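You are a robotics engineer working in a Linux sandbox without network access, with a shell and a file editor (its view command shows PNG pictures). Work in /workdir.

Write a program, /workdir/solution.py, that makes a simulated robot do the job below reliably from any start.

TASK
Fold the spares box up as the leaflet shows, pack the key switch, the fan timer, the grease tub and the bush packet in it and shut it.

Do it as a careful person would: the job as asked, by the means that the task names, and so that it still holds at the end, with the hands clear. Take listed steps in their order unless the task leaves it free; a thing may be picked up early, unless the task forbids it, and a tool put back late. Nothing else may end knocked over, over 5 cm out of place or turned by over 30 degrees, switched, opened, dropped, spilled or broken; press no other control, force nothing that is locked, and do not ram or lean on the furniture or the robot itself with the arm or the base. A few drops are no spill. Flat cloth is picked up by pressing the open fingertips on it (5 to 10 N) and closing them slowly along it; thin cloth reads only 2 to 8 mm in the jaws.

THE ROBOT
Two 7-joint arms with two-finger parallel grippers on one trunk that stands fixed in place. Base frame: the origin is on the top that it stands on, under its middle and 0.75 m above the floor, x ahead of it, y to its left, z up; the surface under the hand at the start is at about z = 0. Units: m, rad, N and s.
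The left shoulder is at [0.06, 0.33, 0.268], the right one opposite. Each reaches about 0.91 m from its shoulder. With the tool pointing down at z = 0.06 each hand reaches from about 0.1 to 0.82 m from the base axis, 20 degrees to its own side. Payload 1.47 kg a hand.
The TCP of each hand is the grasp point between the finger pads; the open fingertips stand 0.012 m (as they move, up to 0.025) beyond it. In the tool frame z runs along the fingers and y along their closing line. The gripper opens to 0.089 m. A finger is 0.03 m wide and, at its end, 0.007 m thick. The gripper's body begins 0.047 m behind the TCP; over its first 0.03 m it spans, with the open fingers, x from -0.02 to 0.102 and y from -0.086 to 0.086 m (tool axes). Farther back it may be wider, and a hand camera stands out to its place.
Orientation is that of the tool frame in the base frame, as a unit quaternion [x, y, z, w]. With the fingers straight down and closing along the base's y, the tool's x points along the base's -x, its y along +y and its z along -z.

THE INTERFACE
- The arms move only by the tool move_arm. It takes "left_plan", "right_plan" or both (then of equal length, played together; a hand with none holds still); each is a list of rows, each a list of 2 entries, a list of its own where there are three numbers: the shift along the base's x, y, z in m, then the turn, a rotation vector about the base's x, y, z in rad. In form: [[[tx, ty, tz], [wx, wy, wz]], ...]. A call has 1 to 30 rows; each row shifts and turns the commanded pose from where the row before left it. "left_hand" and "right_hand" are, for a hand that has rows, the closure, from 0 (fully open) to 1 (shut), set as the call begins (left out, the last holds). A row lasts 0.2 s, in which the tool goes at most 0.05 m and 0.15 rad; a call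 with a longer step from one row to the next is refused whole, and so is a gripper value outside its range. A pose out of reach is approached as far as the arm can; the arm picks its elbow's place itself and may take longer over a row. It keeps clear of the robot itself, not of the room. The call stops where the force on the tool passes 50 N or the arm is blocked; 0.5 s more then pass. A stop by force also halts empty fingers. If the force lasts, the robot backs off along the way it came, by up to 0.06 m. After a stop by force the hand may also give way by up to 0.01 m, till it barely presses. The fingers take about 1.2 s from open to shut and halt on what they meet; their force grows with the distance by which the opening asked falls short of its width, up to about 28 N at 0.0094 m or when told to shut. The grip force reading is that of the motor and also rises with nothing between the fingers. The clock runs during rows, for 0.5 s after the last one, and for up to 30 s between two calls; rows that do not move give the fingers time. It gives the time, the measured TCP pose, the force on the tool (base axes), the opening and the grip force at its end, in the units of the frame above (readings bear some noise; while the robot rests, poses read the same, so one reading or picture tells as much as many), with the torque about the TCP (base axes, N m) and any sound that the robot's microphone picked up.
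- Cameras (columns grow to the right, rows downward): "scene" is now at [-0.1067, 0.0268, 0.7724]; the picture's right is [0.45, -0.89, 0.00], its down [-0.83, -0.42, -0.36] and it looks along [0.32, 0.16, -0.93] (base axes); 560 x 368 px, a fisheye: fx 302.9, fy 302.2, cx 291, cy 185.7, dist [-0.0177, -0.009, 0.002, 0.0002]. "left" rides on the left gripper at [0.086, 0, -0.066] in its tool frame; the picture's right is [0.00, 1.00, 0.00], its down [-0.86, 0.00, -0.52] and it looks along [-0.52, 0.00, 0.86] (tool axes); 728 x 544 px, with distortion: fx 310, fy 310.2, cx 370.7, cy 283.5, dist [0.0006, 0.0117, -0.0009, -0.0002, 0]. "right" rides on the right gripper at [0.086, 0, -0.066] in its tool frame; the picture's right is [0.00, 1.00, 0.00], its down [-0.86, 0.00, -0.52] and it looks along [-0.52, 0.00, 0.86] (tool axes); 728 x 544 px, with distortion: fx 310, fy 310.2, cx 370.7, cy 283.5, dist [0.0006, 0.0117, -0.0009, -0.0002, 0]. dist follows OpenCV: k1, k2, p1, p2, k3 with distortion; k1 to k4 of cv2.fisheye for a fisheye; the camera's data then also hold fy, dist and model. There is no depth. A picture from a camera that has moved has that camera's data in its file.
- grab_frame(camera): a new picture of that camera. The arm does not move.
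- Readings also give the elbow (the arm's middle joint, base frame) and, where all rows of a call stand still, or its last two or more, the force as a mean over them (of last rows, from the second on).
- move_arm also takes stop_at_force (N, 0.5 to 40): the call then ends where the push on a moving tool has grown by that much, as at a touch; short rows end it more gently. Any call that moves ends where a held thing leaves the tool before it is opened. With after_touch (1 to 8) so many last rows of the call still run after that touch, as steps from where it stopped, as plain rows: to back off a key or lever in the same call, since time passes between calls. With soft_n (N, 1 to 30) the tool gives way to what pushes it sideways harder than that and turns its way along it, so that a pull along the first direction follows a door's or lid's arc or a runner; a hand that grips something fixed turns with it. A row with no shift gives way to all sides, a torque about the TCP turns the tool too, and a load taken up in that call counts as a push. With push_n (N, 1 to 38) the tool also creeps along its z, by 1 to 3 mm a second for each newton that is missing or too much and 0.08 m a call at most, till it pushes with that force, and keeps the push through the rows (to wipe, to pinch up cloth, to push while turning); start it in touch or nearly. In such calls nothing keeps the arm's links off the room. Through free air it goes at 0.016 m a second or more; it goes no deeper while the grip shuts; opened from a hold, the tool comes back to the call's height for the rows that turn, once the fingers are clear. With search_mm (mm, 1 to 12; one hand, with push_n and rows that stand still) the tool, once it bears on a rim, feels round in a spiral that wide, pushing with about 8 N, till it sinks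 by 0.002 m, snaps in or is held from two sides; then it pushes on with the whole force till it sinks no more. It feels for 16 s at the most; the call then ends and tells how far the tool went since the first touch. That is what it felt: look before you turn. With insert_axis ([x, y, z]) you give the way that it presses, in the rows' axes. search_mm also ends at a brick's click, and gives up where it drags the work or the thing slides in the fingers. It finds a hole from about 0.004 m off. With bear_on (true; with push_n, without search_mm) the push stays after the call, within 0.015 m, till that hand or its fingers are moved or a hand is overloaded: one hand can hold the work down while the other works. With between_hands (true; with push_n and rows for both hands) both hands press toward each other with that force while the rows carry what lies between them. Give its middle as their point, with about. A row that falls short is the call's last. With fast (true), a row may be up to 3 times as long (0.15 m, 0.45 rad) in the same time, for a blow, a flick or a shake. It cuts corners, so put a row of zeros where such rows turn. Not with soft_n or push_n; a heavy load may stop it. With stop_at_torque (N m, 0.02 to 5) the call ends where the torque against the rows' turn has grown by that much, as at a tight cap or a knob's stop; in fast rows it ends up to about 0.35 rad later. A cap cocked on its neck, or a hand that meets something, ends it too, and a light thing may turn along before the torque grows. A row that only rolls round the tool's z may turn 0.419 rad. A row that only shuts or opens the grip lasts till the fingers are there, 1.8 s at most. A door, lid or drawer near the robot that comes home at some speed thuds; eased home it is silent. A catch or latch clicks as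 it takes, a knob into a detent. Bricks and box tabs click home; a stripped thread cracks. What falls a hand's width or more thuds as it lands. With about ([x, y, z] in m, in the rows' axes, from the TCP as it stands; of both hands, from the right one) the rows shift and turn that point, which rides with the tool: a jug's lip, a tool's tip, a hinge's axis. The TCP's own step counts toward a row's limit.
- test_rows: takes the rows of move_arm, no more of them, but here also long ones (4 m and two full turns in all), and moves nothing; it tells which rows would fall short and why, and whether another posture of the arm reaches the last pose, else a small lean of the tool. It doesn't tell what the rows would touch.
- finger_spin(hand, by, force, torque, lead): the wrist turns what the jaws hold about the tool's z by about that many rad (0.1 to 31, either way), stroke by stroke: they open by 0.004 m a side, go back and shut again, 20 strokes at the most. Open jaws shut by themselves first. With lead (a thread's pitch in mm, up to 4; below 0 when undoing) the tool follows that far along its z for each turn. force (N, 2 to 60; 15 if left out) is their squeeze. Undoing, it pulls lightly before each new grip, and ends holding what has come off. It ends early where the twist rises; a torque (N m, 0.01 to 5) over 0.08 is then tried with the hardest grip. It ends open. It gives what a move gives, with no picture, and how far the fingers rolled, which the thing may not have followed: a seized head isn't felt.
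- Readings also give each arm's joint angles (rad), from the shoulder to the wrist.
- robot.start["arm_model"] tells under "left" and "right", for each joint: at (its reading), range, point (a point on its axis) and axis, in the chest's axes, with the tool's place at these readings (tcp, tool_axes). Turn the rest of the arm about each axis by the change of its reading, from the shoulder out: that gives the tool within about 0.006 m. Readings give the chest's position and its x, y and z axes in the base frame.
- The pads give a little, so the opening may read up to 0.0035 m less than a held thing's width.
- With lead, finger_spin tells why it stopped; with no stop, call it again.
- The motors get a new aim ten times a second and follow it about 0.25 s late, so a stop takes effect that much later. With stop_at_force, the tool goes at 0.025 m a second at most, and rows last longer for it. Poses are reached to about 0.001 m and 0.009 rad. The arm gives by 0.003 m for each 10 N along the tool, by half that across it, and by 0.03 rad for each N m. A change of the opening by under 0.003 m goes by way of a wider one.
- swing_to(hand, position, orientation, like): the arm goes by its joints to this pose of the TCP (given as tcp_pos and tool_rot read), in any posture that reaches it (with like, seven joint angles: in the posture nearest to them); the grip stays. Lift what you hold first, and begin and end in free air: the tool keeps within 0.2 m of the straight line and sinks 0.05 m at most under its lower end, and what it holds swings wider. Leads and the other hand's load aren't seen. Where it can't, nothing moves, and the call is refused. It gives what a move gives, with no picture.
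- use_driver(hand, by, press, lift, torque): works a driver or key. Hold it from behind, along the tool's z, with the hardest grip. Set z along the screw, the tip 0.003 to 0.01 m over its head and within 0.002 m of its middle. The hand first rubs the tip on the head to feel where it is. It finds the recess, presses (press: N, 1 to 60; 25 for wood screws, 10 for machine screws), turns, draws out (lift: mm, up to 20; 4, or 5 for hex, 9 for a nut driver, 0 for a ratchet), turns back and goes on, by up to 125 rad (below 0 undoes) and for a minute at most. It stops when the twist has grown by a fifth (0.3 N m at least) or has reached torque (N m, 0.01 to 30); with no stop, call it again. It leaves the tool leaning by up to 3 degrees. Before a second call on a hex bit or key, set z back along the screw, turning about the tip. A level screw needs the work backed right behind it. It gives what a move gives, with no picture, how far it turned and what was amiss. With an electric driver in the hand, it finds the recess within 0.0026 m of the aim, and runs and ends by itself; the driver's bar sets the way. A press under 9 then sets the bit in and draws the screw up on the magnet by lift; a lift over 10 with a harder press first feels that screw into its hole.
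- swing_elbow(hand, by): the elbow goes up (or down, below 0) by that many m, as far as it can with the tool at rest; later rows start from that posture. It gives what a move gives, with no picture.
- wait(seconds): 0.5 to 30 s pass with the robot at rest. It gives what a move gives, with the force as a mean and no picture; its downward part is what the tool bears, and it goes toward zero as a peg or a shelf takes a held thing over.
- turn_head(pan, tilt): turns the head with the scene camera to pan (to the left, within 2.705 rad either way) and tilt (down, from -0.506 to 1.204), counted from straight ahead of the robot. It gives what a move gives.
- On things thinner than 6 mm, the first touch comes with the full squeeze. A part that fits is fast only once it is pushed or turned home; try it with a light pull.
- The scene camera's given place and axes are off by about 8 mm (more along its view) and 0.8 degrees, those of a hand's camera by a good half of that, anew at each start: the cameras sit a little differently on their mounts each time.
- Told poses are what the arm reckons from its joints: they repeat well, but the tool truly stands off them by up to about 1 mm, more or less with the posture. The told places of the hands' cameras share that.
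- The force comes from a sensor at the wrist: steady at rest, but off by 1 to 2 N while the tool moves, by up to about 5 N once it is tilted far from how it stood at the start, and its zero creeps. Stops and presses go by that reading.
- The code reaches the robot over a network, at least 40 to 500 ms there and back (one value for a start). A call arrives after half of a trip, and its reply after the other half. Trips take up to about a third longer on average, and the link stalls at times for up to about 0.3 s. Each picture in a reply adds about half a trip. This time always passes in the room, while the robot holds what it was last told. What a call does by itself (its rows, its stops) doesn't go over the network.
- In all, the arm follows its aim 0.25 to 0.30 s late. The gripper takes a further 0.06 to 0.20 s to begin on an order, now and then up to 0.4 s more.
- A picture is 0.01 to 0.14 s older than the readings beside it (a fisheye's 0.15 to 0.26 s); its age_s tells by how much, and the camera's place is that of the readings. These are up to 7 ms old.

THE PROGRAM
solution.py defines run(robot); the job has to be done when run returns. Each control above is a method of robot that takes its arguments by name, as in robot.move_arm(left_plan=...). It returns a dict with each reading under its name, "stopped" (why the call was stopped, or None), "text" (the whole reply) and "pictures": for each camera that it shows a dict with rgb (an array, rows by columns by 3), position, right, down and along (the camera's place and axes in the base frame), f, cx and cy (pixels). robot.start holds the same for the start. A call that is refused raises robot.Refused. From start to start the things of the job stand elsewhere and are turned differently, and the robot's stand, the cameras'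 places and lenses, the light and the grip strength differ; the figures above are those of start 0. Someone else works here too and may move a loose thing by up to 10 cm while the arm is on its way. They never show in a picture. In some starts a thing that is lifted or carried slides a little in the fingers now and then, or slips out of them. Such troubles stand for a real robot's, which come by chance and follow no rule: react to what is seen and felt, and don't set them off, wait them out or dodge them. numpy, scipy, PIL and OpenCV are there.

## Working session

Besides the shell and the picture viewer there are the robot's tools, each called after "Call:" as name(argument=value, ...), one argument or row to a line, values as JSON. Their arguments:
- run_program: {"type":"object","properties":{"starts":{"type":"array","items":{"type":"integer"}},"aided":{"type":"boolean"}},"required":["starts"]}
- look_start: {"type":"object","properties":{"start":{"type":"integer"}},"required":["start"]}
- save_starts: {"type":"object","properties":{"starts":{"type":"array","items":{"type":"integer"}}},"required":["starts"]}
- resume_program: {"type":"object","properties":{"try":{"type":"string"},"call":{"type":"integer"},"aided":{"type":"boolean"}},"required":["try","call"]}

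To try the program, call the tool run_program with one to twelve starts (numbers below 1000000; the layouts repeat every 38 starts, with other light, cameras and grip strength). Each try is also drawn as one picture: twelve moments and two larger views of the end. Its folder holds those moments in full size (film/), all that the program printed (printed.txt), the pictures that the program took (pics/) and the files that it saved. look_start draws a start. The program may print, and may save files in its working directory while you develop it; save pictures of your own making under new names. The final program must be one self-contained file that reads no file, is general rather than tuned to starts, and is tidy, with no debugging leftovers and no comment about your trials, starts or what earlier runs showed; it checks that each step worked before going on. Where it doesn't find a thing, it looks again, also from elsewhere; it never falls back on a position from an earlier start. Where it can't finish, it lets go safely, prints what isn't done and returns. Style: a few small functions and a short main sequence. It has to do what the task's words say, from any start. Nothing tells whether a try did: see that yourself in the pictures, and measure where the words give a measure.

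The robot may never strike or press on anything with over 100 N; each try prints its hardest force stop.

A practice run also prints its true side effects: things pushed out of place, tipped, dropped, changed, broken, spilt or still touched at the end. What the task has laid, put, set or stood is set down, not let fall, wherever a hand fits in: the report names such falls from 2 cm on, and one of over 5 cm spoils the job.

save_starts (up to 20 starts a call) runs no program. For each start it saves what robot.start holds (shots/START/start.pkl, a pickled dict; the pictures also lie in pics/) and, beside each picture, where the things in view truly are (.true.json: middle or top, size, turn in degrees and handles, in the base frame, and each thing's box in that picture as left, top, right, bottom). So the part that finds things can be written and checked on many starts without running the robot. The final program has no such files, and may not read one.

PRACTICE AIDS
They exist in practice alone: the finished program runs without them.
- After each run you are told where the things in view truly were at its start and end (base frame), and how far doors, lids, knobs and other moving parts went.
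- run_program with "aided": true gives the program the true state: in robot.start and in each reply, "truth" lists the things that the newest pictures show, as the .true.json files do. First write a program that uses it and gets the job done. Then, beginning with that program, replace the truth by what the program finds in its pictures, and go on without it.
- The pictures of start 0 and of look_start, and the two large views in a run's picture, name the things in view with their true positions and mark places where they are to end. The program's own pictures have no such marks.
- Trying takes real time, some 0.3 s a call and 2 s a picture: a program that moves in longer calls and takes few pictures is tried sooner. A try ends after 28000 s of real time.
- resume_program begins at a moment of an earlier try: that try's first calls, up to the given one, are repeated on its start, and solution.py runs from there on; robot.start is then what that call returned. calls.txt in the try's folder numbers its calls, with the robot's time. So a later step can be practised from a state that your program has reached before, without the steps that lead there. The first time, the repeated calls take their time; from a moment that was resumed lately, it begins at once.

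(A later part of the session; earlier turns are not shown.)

View /tmp/m.png

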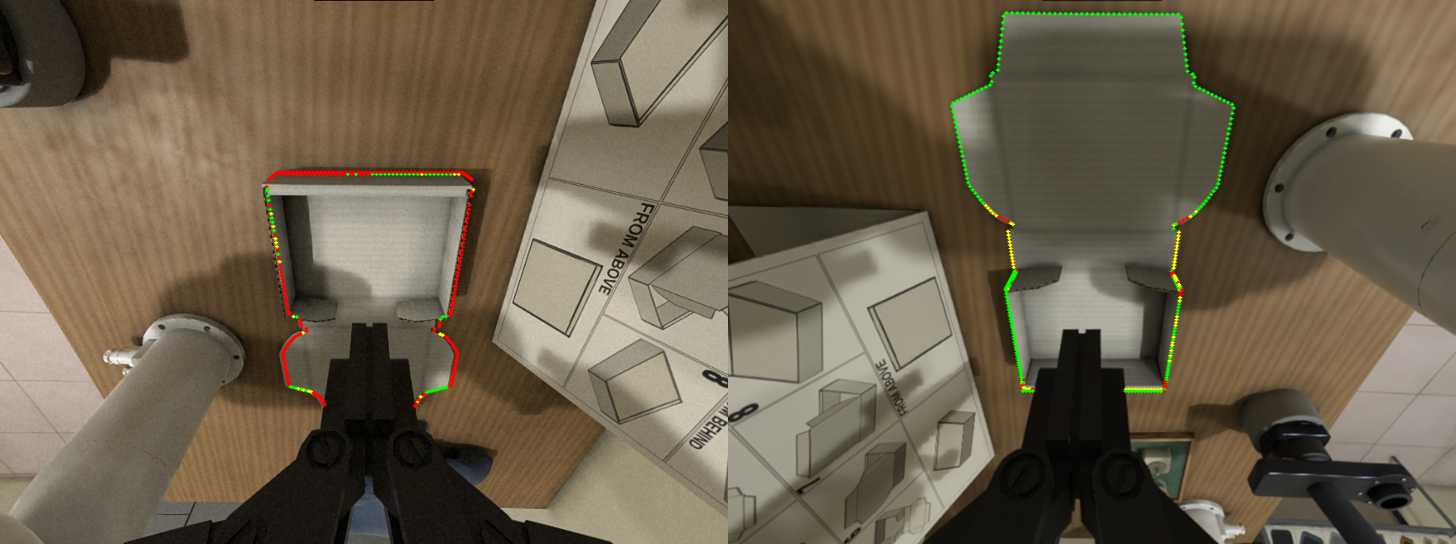

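```bash
cd /workdir && ls && wc -l src/*.py dev/shim.py
```

```text
dev
pics
runs
shots
solution.py
src
start0
  175 src/10_motion.py
  186 src/20_vision.py
   99 src/24_table.py
   81 src/28_bench.py
  340 src/30_ops.py
   24 src/90_main.py
   42 dev/shim.py
  947 total
```

```bash
cd /workdir && cat src/00*.py 2>/dev/null; cat src/10_motion.py
```

```text
import itertools

import cv2
import numpy as np
from scipy import ndimage
from scipy.spatial.transform import Rotation

LEFT, RIGHT = 'left', 'right'
OTHER = {LEFT: RIGHT, RIGHT: LEFT}
BASES = {LEFT: np.array([60, 330]), RIGHT: np.array([60, -330])}
TIP = 24.0
HALF_FINGER = 15.4
WRIST = 271.0
NEAREST = 215.0
HIGH = 225.0


class Unfinished(Exception):
    """A step of the job could not be done."""


def unit(degrees):
    return np.array([np.cos(np.radians(degrees)), np.sin(np.radians(degrees))])


def turned(points, degrees):
    c, s = unit(degrees)
    return np.asarray(points, float) @ np.array([[c, s], [-s, c]])


def heading(hand, xy):
    """The direction from an arm's base to a place on the table."""
    away = np.asarray(xy) - BASES[hand]
    return np.degrees(np.arctan2(away[..., 1], away[..., 0]))


def lean_turn(lean):
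    return Rotation.from_rotvec([-lean[1], lean[0], 0], degrees=True)


def attitude(pose):
    return lean_turn(pose[4:]) * Rotation.from_euler('xz', [180, pose[3]], degrees=True)


def tcp(pose):
    return (pose[:3] - attitude(pose).apply([0, 0, TIP])) / 1000


def place(frame, xy, z, azimuth, lean=(0, 0)):
    """A hand pose given in a frame (x, y, yaw) on the table."""
    return np.array([*(frame[:2] + turned(xy, frame[2])), z, azimuth + frame[2], *turned(lean, frame[2])])


def shortening(width):
    """How far fingers opened to this width end short of shut ones."""
    return 54.2 - np.sqrt(55 ** 2 - (width / 2 - 9) ** 2)


def row_count(span, step, turn):
    most = turn if np.abs(np.delete(span, 3)).max() > 1e-6 else 22
    return int(max(np.linalg.norm(span[:3]) / step, np.linalg.norm(span[3:]) / most)) + 1


def rows(poses):
    return [[(tcp(b) - tcp(a)).tolist(), (attitude(b) * attitude(a).inv()).as_rotvec().tolist()]
            for a, b in zip(poses, poses[1:])]


class Arms:
    def __init__(self, robot):
        self.robot = robot
        self.reply = dict(robot.start)
        self.aim = {hand: self.pose(hand) for hand in (LEFT, RIGHT)}

    def pose(self, hand):
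        rotation = Rotation.from_quat(self.reply[hand + '_tool_rot'])
        down = rotation.apply([0, 0, 1])
        slant = np.hypot(down[0], down[1]) + 1e-9
        lean = -down[:2] / slant * np.degrees(np.arctan2(slant, -down[2]))
        x = (lean_turn(lean).inv() * rotation).apply([1, 0, 0])
        least = -225 if hand == LEFT else -135
        azimuth = (np.degrees(np.arctan2(x[1], x[0])) - least) % 360 + least
        return np.array([*(1000 * np.array(self.reply[hand + '_tcp_pos']) + TIP * down), azimuth, *lean])

    def force(self, hand):
        return np.array(self.reply[hand + '_contact_force'])

    def width(self, hand):
        return 1000 * self.reply[hand + '_width']

    def play(self, paths, step=44, turn=8, width=None, **options):
        """Moves the hands through their poses, in step with each other; tells whether they got to the end."""
        line = [np.array([self.aim[hand] for hand in paths])]
        for poses in map(np.array, zip(*paths.values())):
            count = max(row_count(span, step, turn) for span in poses - line[-1])
            line += list(np.linspace(line[-1], poses, count + 1)[1:])
        if width is not None:
            widths = width if isinstance(width, dict) else dict.fromkeys(paths, width)
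            options.update({hand + '_hand': float(np.clip(1 - widths[hand] / 89, 0, 1)) for hand in paths})
        for first in range(0, len(line) - 1, 30):
            plans = {hand + '_plan': rows(np.array(line)[first:first + 31, i]) for i, hand in enumerate(paths)}
            self.reply.update(self.robot.move_arm(**plans, **options))
            short = bool(self.reply['stopped']) or 'out of reach' in self.reply['text']
            if short:
                break
        for hand, poses in paths.items():
            self.aim[hand] = self.pose(hand) if short or 'push_n' in options else poses[-1]
        return not short

    def move(self, hand, *poses, **options):
        return self.play({hand: poses}, **options)

    def touch(self, hand, pose, force=2.0, step=3):
        """Goes toward the pose till the hand meets something; tells whether it did."""
        self.move(hand, pose, step=step, stop_at_force=force)
        return bool(self.reply['stopped'])

    def raised(self, hand, z):
        pose = self.aim[hand].copy()
        pose[2] = max(pose[2], z)
        return pose

    def over(self, hand, pose, z):
        """The way to a pose from above, crossing at height z or more; the hand spins where it is highest."""
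        start, above = self.raised(hand, z), pose.copy()
        above[2] = max(pose[2], z)
        spun = (start if start[2] >= above[2] else above).copy()
        bearing = heading(hand, spun[:2])
        spun[3] = np.clip(above[3] if start[2] >= above[2] else start[3], bearing - 165, bearing + 165)
        return [start, spun, above, pose]

    def travel(self, goals, z=70, **options):
        """Takes the hands over what stands on the table to their goals."""
        for _ in range(3):
            arrived = self.play({hand: self.over(hand, pose, z) for hand, pose in goals.items()}, **options)
            self.aim.update({hand: self.pose(hand) for hand in goals})
            if arrived and self.play({hand: [pose] for hand, pose in goals.items()}):
                return
        raise Unfinished('a hand did not get to its place')

    def lift(self, hand, z=70):
        for _ in range(3):
            if self.move(hand, self.raised(hand, z)):
                break
        self.aim[hand] = self.pose(hand)

    def swing(self, hand, pose):
        """Goes to the pose by the joints, with the elbow straight over the line from the shoulder to the hand."""
        side, bearing = -1 if hand == LEFT else 1, heading(hand, pose[:2])
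        self.reply.update(self.robot.swing_to(
            hand=hand, position=tcp(pose).tolist(), orientation=attitude(pose).as_quat().tolist(),
            like=[side * np.radians(bearing), 0, 0, 2.5, 0, 0.8, side * np.radians(bearing - pose[3])]))
        self.aim[hand] = self.pose(hand)

    def hover(self, goals, by_joints=False):
        """Takes the hands, shut, to places high over the table, and sets their elbows straight there."""
        if not by_joints:
            self.travel(goals, z=110, width=0)
        for hand, pose in goals.items():
            if by_joints or abs(self.reply[hand + '_joint angles'][2]) > 0.3:
                self.swing(hand, pose)

    def press(self, hand, force, rounds=4):
        """Moves on till what the hand touches pushes back with this force."""
        for _ in range(rounds):
            shift = np.clip(0.35 * (self.force(hand) - force), -6, 6)
            self.move(hand, *[self.aim[hand] + [*shift, 0, 0, 0]] * 2, step=4)

    def bear(self, hand, force):
        """Presses down, and keeps pressing till that hand is moved again."""
        self.press(hand, [0, 0, force])
        log('pressed', self.force(hand), self.pose(hand))
        along = force * np.cos(np.radians(np.hypot(*self.aim[hand][4:])))
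        self.move(hand, *[self.aim[hand]] * 3, push_n=float(along), bear_on=True)
        log('bear', self.force(hand), self.pose(hand))
```

```bash
cd /workdir && cat src/20_vision.py src/24_table.py
```

```text
def mirrored(points):
    return [(-x, y) for x, y in points][::-1]


def across(points):
    return points + mirrored(points)


def paired(name, parent, outward, hinge, outline):
    return {'far ' + name: (parent.replace('side', 'far side'), outward, hinge, outline),
            'near ' + name: (parent.replace('side', 'near side'), 180 - outward, hinge, mirrored(outline))}


# The blank in the box frame (x away from the robot, y toward the front wall).
# Each panel: what it hangs on, the direction it points in, its hinge's distance and its outline.
PANELS = {
    'base': (None, 0, 0, across([(86.5, -71.5), (86.5, 71.5)])),
    **paired('side', 'base', 0, 86.5, [(86.5, -69), (131, -69), (131, 69), (86.5, 69)]),
    **paired('front ear', 'side', 90, 68, [(89, 68), (129, 68), (129, 106.5), (119, 126.3), (89, 126.3)]),
    **paired('back ear', 'side', -90, 68, [(89, -120.3), (119, -120.3), (129, -100.5), (129, -68), (89, -68)]),
    'front wall': ('base', 90, 71.5, across([(88, 71.5), (88, 117)])),
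    'wall top': ('front wall', 90, 117, across([(88, 117), (84, 124)])),
    'inner wall': ('wall top', 90, 124, across([(83.5, 124), (80.3, 166), (63, 166), (61, 169), (32, 169), (30, 166)])),
    'back wall': ('base', -90, 71.5, across([(88, -117), (88, -71.5)])),
    'lid': ('back wall', -90, 117, across([(82, -249.5), (82, -117)])),
    **paired('wing', 'lid', 0, 82, [(82, -242), (118.4, -228), (118.4, -162), (109, -146), (99, -133), (82, -123)]),
    'tuck': ('lid', -90, 249.5, across([(65.3, -285.5), (76.3, -249.5)])),
}
CARD = 3.0


def ramp(values, low, high):
    return np.clip((values - low) / (high - low), 0, 1)


def rim(outline, spacing):
    """Points along an anticlockwise outline, with their outward normals."""
    points, normals = [], []
    for a, b in zip(np.array(outline), np.roll(outline, -1, 0)):
        length = np.linalg.norm(b - a)
        count = int(length / spacing) + 1
        points += [a + (b - a) * (i + 0.5) / count for i in range(count)]
        normals += [turned((b - a) / length, -90)] * count
    return np.array(points), np.array(normals)


RIMS = {name: rim(panel[3], 4) for name, panel in PANELS.items()}


def panel_frames(box, folds):
    """For each panel the matrix that takes (x, y, off its middle plane, 1) to the base frame."""
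    frames = {None: np.eye(4)}
    frames[None][:2, :2], frames[None][:3, 3] = turned(np.eye(2), -box[2]), [*box[:2], CARD / 2]
    for name, (parent, outward, hinge, _) in PANELS.items():
        out, bend = np.append(unit(outward), 0), np.eye(4)
        bend[:3, :3] = cv2.Rodrigues(np.array([out[1], -out[0], 0]) * np.radians(folds.get(name, 0.0)))[0]
        bend[:3, 3] = hinge * (out - bend[:3, :3] @ out)
        frames[name] = frames[parent] @ bend
    return frames


def on_panel(frame, xy, off=0.0):
    return np.asarray(xy, float) @ frame[:3, :2].T + off * frame[:3, 2] + frame[:3, 3]


class View:
    """A picture with its camera; mount corrects the camera's told place (mm) and axes (degrees)."""

    def __init__(self, picture, mount):
        self.camera, self.mount = picture, mount
        self.eye = 1000 * np.array(picture['position'])
        self.rgb = cv2.GaussianBlur(picture['rgb'].astype(np.float32), (0, 0), 0.7)
        red, green, blue = np.log(self.rgb + 8).transpose(2, 0, 1)
        tint = np.dstack([red - blue, 2 * green - red - blue])
        self.light = self.rgb.max(2)
        greys = tint[(np.abs(tint).max(2) < 0.25) & (self.light > 90)]
        self.tint = tint - np.median(np.vstack([greys, np.zeros((500, 2), np.float32)]), 0)
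        self.colour = np.linalg.norm(self.tint, axis=2)
        self.white = ramp(self.colour, 0.42, 0.22) * ramp(self.light, 40, 60)
        self.wood = ramp(self.tint[..., 0], 0.22, 0.42) * (np.abs(self.tint[..., 1]) < 0.4)
        self.green = ramp(self.tint[..., 1], 0.25, 0.45) * (np.abs(self.tint[..., 0] + 0.25) < 0.45)

    def project(self, points):
        camera, k = self.camera, self.camera['dist']
        axes = cv2.Rodrigues(np.radians(self.mount[3:]))[0] @ [camera['right'], camera['down'], camera['along']]
        x, y, z = np.moveaxis((points - self.eye) @ axes.T + self.mount[:3], -1, 0)
        if camera['model'] == 'fisheye':
            angle = np.arctan2(np.hypot(x, y), z)
            scale = angle * np.polyval([*k[::-1], 1], angle ** 2) / (np.hypot(x, y) + 1e-9)
            x, y = x * scale, y * scale
        else:
            x, y = np.clip([x, y] / np.maximum(z, 1), -2, 2)
            r2 = x * x + y * y
            scale = np.polyval([k[4], k[1], k[0], 1], r2) + 2 * (k[2] * y + k[3] * x)
            x, y = x * scale + k[3] * r2, y * scale + k[2] * r2
        return np.stack([camera['f'] * x + camera['cx'], camera['fy'] * y + camera['cy']], -1)

    def cover(self, polygons):
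        mask = np.zeros(self.light.shape, np.float32)
        for polygon in polygons:
            cv2.fillPoly(mask, [np.round(16 * self.project(polygon)).astype(np.int32)], 1, shift=4)
        return mask


def sample(image, pixels):
    return cv2.remap(image, np.float32(pixels).reshape(len(pixels), -1, 2), None, cv2.INTER_LINEAR)


def find_edges(view, pixels, normals, reach):
    """Along each normal, the place where white card gives way to a colour, and whether there is one."""
    lines = pixels[:, None] + np.arange(-reach - 3, reach + 4)[:, None] * normals[:, None]
    white, colour, rgb = (sample(image, lines) for image in (view.white, view.colour, view.rgb))
    rise = colour[:, 5:-1] + colour[:, 6:] - colour[:, :-6] - colour[:, 1:-5]
    score = white[:, :-6] * white[:, 1:-5] * ramp(rise, 0.15, 0.6)
    step = ramp(colour[:, 4:-2] - colour[:, 2:-4], -0.5, 0.5)
    best = np.argmax(score * step * (1 - 0.4 * np.abs(np.linspace(-1, 1, 2 * reach + 1))), 1)
    index = np.arange(len(pixels))
    window = rgb[index[:, None], best[:, None] + np.arange(7)]
    window -= window[:, -1:].copy()
    share = np.einsum('ijk,ik->ij', window, window[:, 0]) / (np.sum(window[:, 0] ** 2, 1)[:, None] + 1)
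    offset = best - reach - 3.5 + np.clip(share, 0, 1).sum(1)
    return pixels + offset[:, None] * normals, score[index, best] > 0.3


def match_outline(view, box, folds, reach):
    """Pairs points of the box's expected silhouette with the edges that the picture shows."""
    frames = panel_frames(box, folds)
    faces = {name: CARD / 2 * np.sign((view.eye - frames[name][:3, 3]) @ frames[name][:3, 2]) for name in PANELS}
    cover = view.cover([on_panel(frames[name], PANELS[name][3], faces[name]) for name in PANELS])
    matches = {}
    for name, (points, outward) in RIMS.items():
        pixels, along, beyond = (view.project(on_panel(frames[name], p, faces[name]))
                                 for p in (points, points + turned(outward, 90), points + outward))
        normals = turned(along - pixels, 90) / (np.linalg.norm(along - pixels, axis=1)[:, None] + 1e-9)
        normals *= np.sign(np.sum(normals * (beyond - pixels), 1))[:, None]
        inside, *outside = sample(cover, pixels[:, None] + np.array([[-3], [3], [6]]) * normals[:, None]).T
        shown = (inside > 0.9) & (sum(outside) < 0.1) & (sample(view.light, pixels)[:, 0] > 35)
        edges, found = find_edges(view, pixels, normals, reach)
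        matches[name] = (faces[name], shown, found, edges, normals)
    return matches


def fit_box(views, box, folds, calibrate=False):
    """Fits the box's place and folds, or the camera's mount too; also gives the share of the outline that fits."""
    names = [name for name in folds if folds[name]]
    start = np.array([*box, *[folds[name] for name in names], *(views[0].mount if calibrate else [])], float)
    spread = np.array([50, 50, 15] + [4] * len(names) + [3, 3, 3, 0.3, 0.3, 0.3] * calibrate)

    def unpack(values):
        for view in views if calibrate else []:
            view.mount = values[-6:]
        return values[:3], {**folds, **dict(zip(names, values[3:]))}

    def misses(values):
        frames, gaps = panel_frames(*unpack(values)), []
        for view, matches in zip(views, pairings):
            points = np.vstack([on_panel(frames[name], RIMS[name][0], matches[name][0]) for name in PANELS])
            shown, found, edges, normals = (np.concatenate([m[i] for m in matches.values()]) for i in (1, 2, 3, 4))
            gaps.append(np.where(found, np.sum((edges - view.project(points)) * normals, 1), 99)[shown])
        return np.concatenate(gaps)

    values = start
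    for reach in (22, 14, 8, 4, 4):
        pairings = [match_outline(view, *unpack(values), reach) for view in views]
        slopes = np.transpose([misses(values + 0.01 * step) - misses(values) for step in np.diag(spread)]) / 0.01
        for scale in (reach / 2, reach / 4, reach / 5):
            gaps = misses(values)
            weighted = slopes.T / (1 + (gaps / scale) ** 2) ** 2 / 4
            values = values - spread * np.linalg.solve(weighted @ slopes + np.eye(len(spread)),
                                                       weighted @ gaps + (values - start) / spread)
    gaps = misses(values)
    return *unpack(values), np.sum(np.abs(gaps) < 2) / max(len(gaps), 80)


def likeliest_folds(views, box, folds, trials):
    """The folds as expected, unless one of the trials suits the views clearly better."""
    def merit(trial):
        matches = [match for view in views for match in match_outline(view, box, trial, 4).values()]
        return sum(np.sum(shown * (2 * found - 1)) for _, shown, found, _, _ in matches)

    trials = [{**folds, **trial} for trial in trials]
    merits = np.array([merit(trial) for trial in trials])
    log('scan', merit(folds), merits if len(merits) < 20 else merits.max())
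    return trials[merits.argmax()] if merits.max() > merit(folds) + 10 else folds


CELL = 4.0
GROUND = np.dstack(np.meshgrid(np.arange(-200, 700, CELL), np.arange(-800, 900, CELL), 0.0, indexing='ij'))
TRAY, TRAY_FLOOR = np.array(across([(100, -100), (100, 100)])), 8.0
BLANK = np.vstack([rim(panel[3], 40)[0] for panel in PANELS.values()])
FLAT_ROOM = np.vstack([BLANK, [(171, -45), (171, 45), (-171, -40), (-171, 40), (0, 207)]])
WALLED = np.vstack([rim(across([(88, -248), (88, 73)]), 25)[0], rim(PANELS['tuck'][3], 40)[0], [(0, 95), (-118, -150), (-118, -227)]])
FAR_WING_ROOM = np.vstack([WALLED, [(118, -150), (118, -227), (155, -165)]])
NEAR_WING_ROOM = np.vstack([WALLED, [(-155, -165), (-25, -325), (100, 0), (100, -175)]])


def from_above(views, pick, z=0):
    """The most that any view shows of something at each cell of the table, at height z."""
    return np.max([sample(np.float32(pick(view)), view.project(GROUND + [0, 0, z])) for view in views], 0)


def box_outlines(folds):
    frames = panel_frames([0, 0, 0], folds)
    return [on_panel(frames[name], panel[3])[:, :2] for name, panel in PANELS.items()]


def footprint(outlines, frame, corner=GROUND[0, 0, :2], shape=GROUND.shape[:2]):
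    mask = np.zeros(shape, np.float32)
    for outline in outlines:
        cells = (frame[:2] + turned(outline, frame[2]) - corner) / CELL
        cv2.fillPoly(mask, [np.round(cells[:, ::-1]).astype(np.int32)], 1)
    return mask


def search_shape(evidence, outlines, yaws):
    """The place on the table where a shape best fills the evidence for it, with none around it."""
    found = []
    for yaw in yaws:
        shape = footprint(outlines, np.array([0, 0, yaw]), -82 * CELL, (165, 165))
        border = cv2.dilate(shape, np.ones((11, 11))) - shape
        score = cv2.filter2D(evidence, -1, shape - 2 * border, borderType=cv2.BORDER_CONSTANT)
        score[np.abs(GROUND[..., 0] - 220) > 240] = -np.inf
        found.append((score.max(), *GROUND.reshape(-1, 3)[score.argmax(), :2], yaw))
    return np.array(max(found)[1:])


def search_box(views, folds):
    evidence = np.where(from_above(views, lambda v: v.wood) > 0.5, -1, from_above(views, lambda v: v.white))
    return search_shape(evidence, box_outlines(folds), range(-180, 180, 3))


def search_tray(views):
    green, wood = (from_above(views, pick, TRAY_FLOOR) for pick in (lambda v: v.green, lambda v: v.wood))
    return search_shape(green - 0.3 * wood * (1 - green), [0.94 * TRAY], range(0, 90, 2))


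def free_room(views, box, folds, tray):
    """For each cell, how far the nearest of the other things on the table is (below 0 within one)."""
    own = cv2.dilate(footprint(box_outlines(folds), box), np.ones((7, 7))) > 0
    coloured = from_above(views, lambda v: (v.colour > 0.3) & (v.wood < 0.1)) > 0.5
    upright = (from_above(views, lambda v: v.white) > 0.5) & (GROUND[..., 0] > 390) & ~own
    taken = (coloured | upright) & (from_above(views, lambda v: v.wood) < 0.95)
    taken = ndimage.binary_closing(ndimage.binary_opening(taken, iterations=2), iterations=6)
    taken |= footprint([0.94 * TRAY], tray) > 0
    return CELL * (ndimage.distance_transform_edt(~taken) - ndimage.distance_transform_edt(taken)) - 12


def spread_out(points, places):
    """Points of the box frame in the base frame, for each of many places of the box."""
    flat = np.asarray(points, float) @ [1, 1j]
    moved = flat * np.exp(1j * np.radians(places[..., 2:])) + places[..., :1] + 1j * places[..., 1:2]
    return np.stack([moved.real, moved.imag], -1)


def clearance(room, points, places):
    cells = np.clip((spread_out(points, places) - GROUND[0, 0, :2]) / CELL + 0.5, 0, np.array(room.shape) - 1)
    return room[cells[..., 0].astype(int), cells[..., 1].astype(int)].min(-1)


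def best_place(room, points, wish):
    """A place with room for these points of the box frame: as near to the wished one as may be."""
    places = np.stack(np.meshgrid(np.arange(240, 380, 5), np.arange(-260, 261, 5), np.arange(-15, 16, 5)), -1)
    places = places.reshape(-1, 3).astype(float)
    cost = 8 * np.maximum(6 - clearance(room, points, places), 0) + np.abs(places - [*wish, 0]) @ [1, 0.5, 3]
    return places[cost.argmin()]


def slide_path(room, start, goal):
    """A short way for the flat blank that keeps it off the other things, as many places."""
    def lay(stops):
        ends = np.concatenate([np.broadcast_to(start, (len(stops), 1, 3)), stops,
                               np.broadcast_to(goal, (len(stops), 1, 3))], 1)
        return np.concatenate([np.linspace(ends[:, i], ends[:, i + 1], 17, axis=1)[:, 1:] for i in range(3)], 1)

    random, best = np.random.default_rng(0), np.linspace(start, goal, 4)[1:3]
    for scatter in (90, 90, 60, 40, 25, 15):
        stops = best + random.normal(size=(400, 2, 3)) * [scatter, scatter, scatter / 3]
        stops[0] = best
        paths = lay(stops)
        steps = np.linalg.norm(np.diff(paths, axis=1, prepend=np.broadcast_to(start, (400, 1, 3))) * [1, 1, 2], axis=2)
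        trouble = np.maximum(20 - clearance(room, BLANK, paths), 0) + np.maximum(120 - paths[..., 0], 0) / 4
        best = stops[np.argmin(np.sum(steps * (1 + (trouble / 8) ** 2), 1))]
    return np.vstack([start, lay(best[None])[0]])
```

```bash
cd /workdir && cat src/28_bench.py src/90_main.py dev/shim.py dev/mk.sh
```

```text
class Bench:
    """What the robot knows: the box's place and folds, the free room, and how its cameras sit."""

    def __init__(self, arms):
        self.arms, self.box, self.folds, self.tray, self.room = arms, None, {}, None, None
        self.mounts = {camera: np.zeros(6) for camera in (LEFT, RIGHT, 'scene')}

    def view(self, camera):
        return View(self.arms.robot.grab_frame(camera=camera)['pictures'][camera], self.mounts[camera])

    def pose(self, xy, z, azimuth, lean=(0, 0)):
        return place(self.box, xy, z, azimuth, lean)

    def leaning(self, hand, spots, lean=(0, 0), toward=None):
        """Adds to the lean till the wrist is far enough from its own base at these spots of the box frame."""
        away = np.array(spots) - turned(BASES[hand] - self.box[:2], -self.box[2])
        toward = away.mean(0) if toward is None else np.array(toward) * np.sign(away.mean(0) @ toward)
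        leans = lean + np.arange(28)[:, None] * toward / np.linalg.norm(toward)
        wrists = away + WRIST * np.sin(np.radians(leans))[:, None]
        return leans[np.minimum(np.linalg.norm(wrists, axis=2).min(1), NEAREST).argmax()]

    def survey(self):
        """Looks over the whole table from several places."""
        arms, views = self.arms, []
        arms.play({hand: [arms.raised(hand, HIGH), np.array([min(pose[0], 320), pose[1], HIGH, *pose[3:]])]
                   for hand, pose in arms.aim.items()}, width=0)
        arms.reply.update(arms.robot.turn_head(pan=0.0, tilt=1.2))
        for x, y, azimuth in ((280, 260, -150), (330, 340, 0), (300, 120, 0)):
            arms.hover({RIGHT: np.array([x, -y, HIGH, -azimuth, 0, 0]), LEFT: np.array([x, y, HIGH, azimuth, 0, 0])},
                       by_joints=not views)
            views += [self.view(camera) for camera in (LEFT, RIGHT, 'scene')[:2 + (y > 300)]]
        self.box, self.tray = search_box(views, self.folds), search_tray(views)
        self.room = free_room([view for view in views if view.camera['model'] != 'fisheye'],
                              self.box, self.folds, self.tray)
        log('survey', self.box, true_box(), self.tray)

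    def update(self, views, trials=None, calibrate=False):
        """Takes the box's place and folds from the views; tells whether it could be made out."""
        def fit(guess):
            found = fit_box(views, guess, self.folds, calibrate)
            if trials:
                found = fit_box(views, found[0], likeliest_folds(views, *found[:2], trials))
            report(self, *found)
            return found

        fits = [fit(self.box)]
        if fits[0][2] < 0.75:
            fits.append(fit(search_box(views, self.folds)))
        box, folds, quality = max(fits, key=lambda found: found[2])
        if quality > 0.55:
            self.box = box
            self.folds.update({name: folds[name] for name in (trials[0] if trials else ())})
        return quality > 0.55

    def glance(self):
        """Finds the flat blank from where the hands are, even with a camera that is not yet calibrated."""
        return any(self.update([self.view(hand)], calibrate=True) for hand in (RIGHT, LEFT))

    def look(self, trials=None):
        """Looks at the box with both hands from above; trials are states that the folds to measure may be in."""
        for _ in range(3):
            self.arms.hover({LEFT: self.pose((0, 55), HIGH, 90), RIGHT: self.pose((0, -155), HIGH, -90)})
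            if self.update([self.view(LEFT), self.view(RIGHT)], trials):
                return
            self.survey()
        raise Unfinished('the box cannot be made out')

    def calibrate(self, hand):
        """Finds how the hand's camera sits from views of the flat blank from all round."""
        side, views = 1 if hand == LEFT else -1, []
        for azimuth in (90, -30, -150):
            self.arms.hover({OTHER[hand]: self.pose((20, -50 - 240 * side), HIGH, -90 * side),
                             hand: self.pose((10, -50 + 30 * side), 190, azimuth * side)})
            views.append(self.view(hand))
        box, _, quality = fit_box(views, self.box, {}, calibrate=True)
        log('calibrate', hand, views[0].mount * [1, 1, 1, 10, 10, 10], box, true_box(), 100 * quality)
        if quality > 0.6:
            self.box, self.mounts[hand] = box, views[0].mount
        return quality > 0.6


def fold_box(bench):
    for name in ('far side', 'near side'):
        fold(bench, name, fold_side, 87, 82)
    for name in ('near back ear', 'far back ear', 'far front ear', 'near front ear'):
        fold(bench, name, fold_ear, 82, 65)
    fold(bench, 'front wall', roll_front, 90, 230, FRONT_STATES)
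    fold(bench, 'far wing', fold_wing, 90, 80)
    fold(bench, 'tuck', fold_tuck, 82, 68)
    fold(bench, 'near wing', fold_wing, 90, 80)
    fold(bench, 'back wall', lift_lid, 12, 18, LID_STATES)
    fold(bench, 'back wall', raise_back, 44, 40, LID_STATES)


def run(robot):
    bench = Bench(Arms(robot))
    try:
        prepare(bench)
        fold_box(bench)
        fold(bench, 'lid', shut_lid, 91, 165, LID_STATES)
    except Unfinished as trouble:
        log('NOT DONE', trouble)
        print('Not done:', trouble)

# ---- development shim
import json, pickle, base64, zlib, traceback
np.set_printoptions(precision=1, suppress=True, linewidth=170)
LOG = open('log.txt', 'w', buffering=1); RAW = open('raw.txt', 'w', buffering=1)
CALLS = [0]; CLOCK = [0]; TRUTH = {}; FRESH = {}
def log(*a):
    print(f'[{CALLS[0]}]', *[np.round(x, 1) if isinstance(x, (float, np.floating, np.ndarray)) else x for x in a], file=LOG)
class Spy:
    def __init__(s, r, first=0): s.r = r; s.start = r.start; s.Refused = r.Refused; CALLS[0] = first; s.note(r.start)
    def note(s, r):
        CLOCK[0] = r.get('clock', CLOCK[0])
        for t in r.get('truth') or []: TRUTH[t['name'].replace('spares box ', '')] = t; FRESH[t['name'].replace('spares box ', '')] = CALLS[0]
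    def __getattr__(s, name):
        def f(**kw):
            r = getattr(s.r, name)(**kw); CALLS[0] += 1; s.note(r)
            print(json.dumps(dict({k: v for k, v in r.items() if k not in ('pictures', 'text', 'arm_model')}, call=CALLS[0], name=name, opts={k: v for k, v in kw.items() if 'plan' not in k}), default=lambda o: o.tolist()), file=RAW)
            if name != 'grab_frame':
                for l in r['text'].split('\n'):
                    if l and not l.startswith(('clock', 'left_', 'right_', 'chest', 'head', 'left joints', 'right joints')) and 'changed by as much as was asked' not in l and 'stops so far' not in l: log('  >', l[:200])
            return r
        return f
SHORT = {'left side': 'far side', 'right side': 'near side', 'left front ear': 'far front ear', 'right front ear': 'near front ear', 'left back ear': 'far back ear', 'right back ear': 'near back ear', 'front wall': 'front wall', 'wall top': 'wall top', 'inner wall': 'inner wall',
         'back wall': 'back wall', 'lid': 'lid', 'left lid wing': 'far wing', 'right lid wing': 'near wing', 'lid flap': 'tuck'}
def abbr(n): return ''.join(w[0] for w in n.split()).upper()
def true_folds(age=3): return {SHORT[n]: t['now'] for n, t in TRUTH.items() if n in SHORT and CALLS[0] - FRESH[n] <= age}
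def snap(arms, cam):
    arms.robot.grab_frame(camera=cam)
    log('   snap', true_box(), *[f'{abbr(n)}={a:.0f}' for n, a in sorted(true_folds(0).items()) if abs(a) > 0.9 and n in ('back wall', 'lid', 'tuck', 'far wing', 'near wing', 'wall top')])
def true_box():
    t = TRUTH.get('spares box')
    return np.array([t['centre'][0] * 1000, t['centre'][1] * 1000, t['yaw'] % 360 - 180]) if t else np.zeros(3)
def report(bench, box, folds, quality):
    T = true_folds(); err = box - true_box(); err[2] = (err[2] + 180) % 360 - 180
    log(f'  fit q={100 * quality:.0f}', box, 'err', err if TRUTH else '', *[f'{abbr(n)}={folds.get(n, 0):.0f}/{T[n]:.0f}' if n in T else f'{abbr(n)}={folds[n]:.0f}' for n in PANELS if folds.get(n) or abs(T.get(n, 0)) > 2])
def mark(bench, name):
    log('==', name, f't={CLOCK[0]:.0f}')
    state = dict(bench.__dict__, arms=None, room=np.clip(bench.room, -120, 120).astype(np.int8), aim=bench.arms.aim)
    open(f'state_{CALLS[0]}.txt', 'w').write(base64.b64encode(zlib.compress(pickle.dumps(state))).decode())
def restored(robot, call, text):
    bench = Bench(Arms(Spy(robot, call))); state = pickle.loads(zlib.decompress(base64.b64decode(text))); state.pop('aim')
    bench.__dict__.update(state, arms=bench.arms, room=state['room'].astype(float)); return bench
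#!/bin/bash
# mk.sh            : whole program with logging
# mk.sh eN TRY CALL: dev/eN.py defines go(bench); resumes from the state marked at CALL of TRY
cd /workdir; cat src/*.py dev/shim.py > solution.py
if [ -z "$1" ]; then printf '\n_run = run\ndef run(robot):\n    _run(Spy(robot))\n' >> solution.py
else cat dev/$1.py >> solution.py; printf '\ndef run(robot):\n    go(restored(robot, %s, "%s"))\n' $3 "$(cat runs/$2/state_$3.txt)" >> solution.py; fi
python3 -c "import ast;ast.parse(open('solution.py').read())"
```

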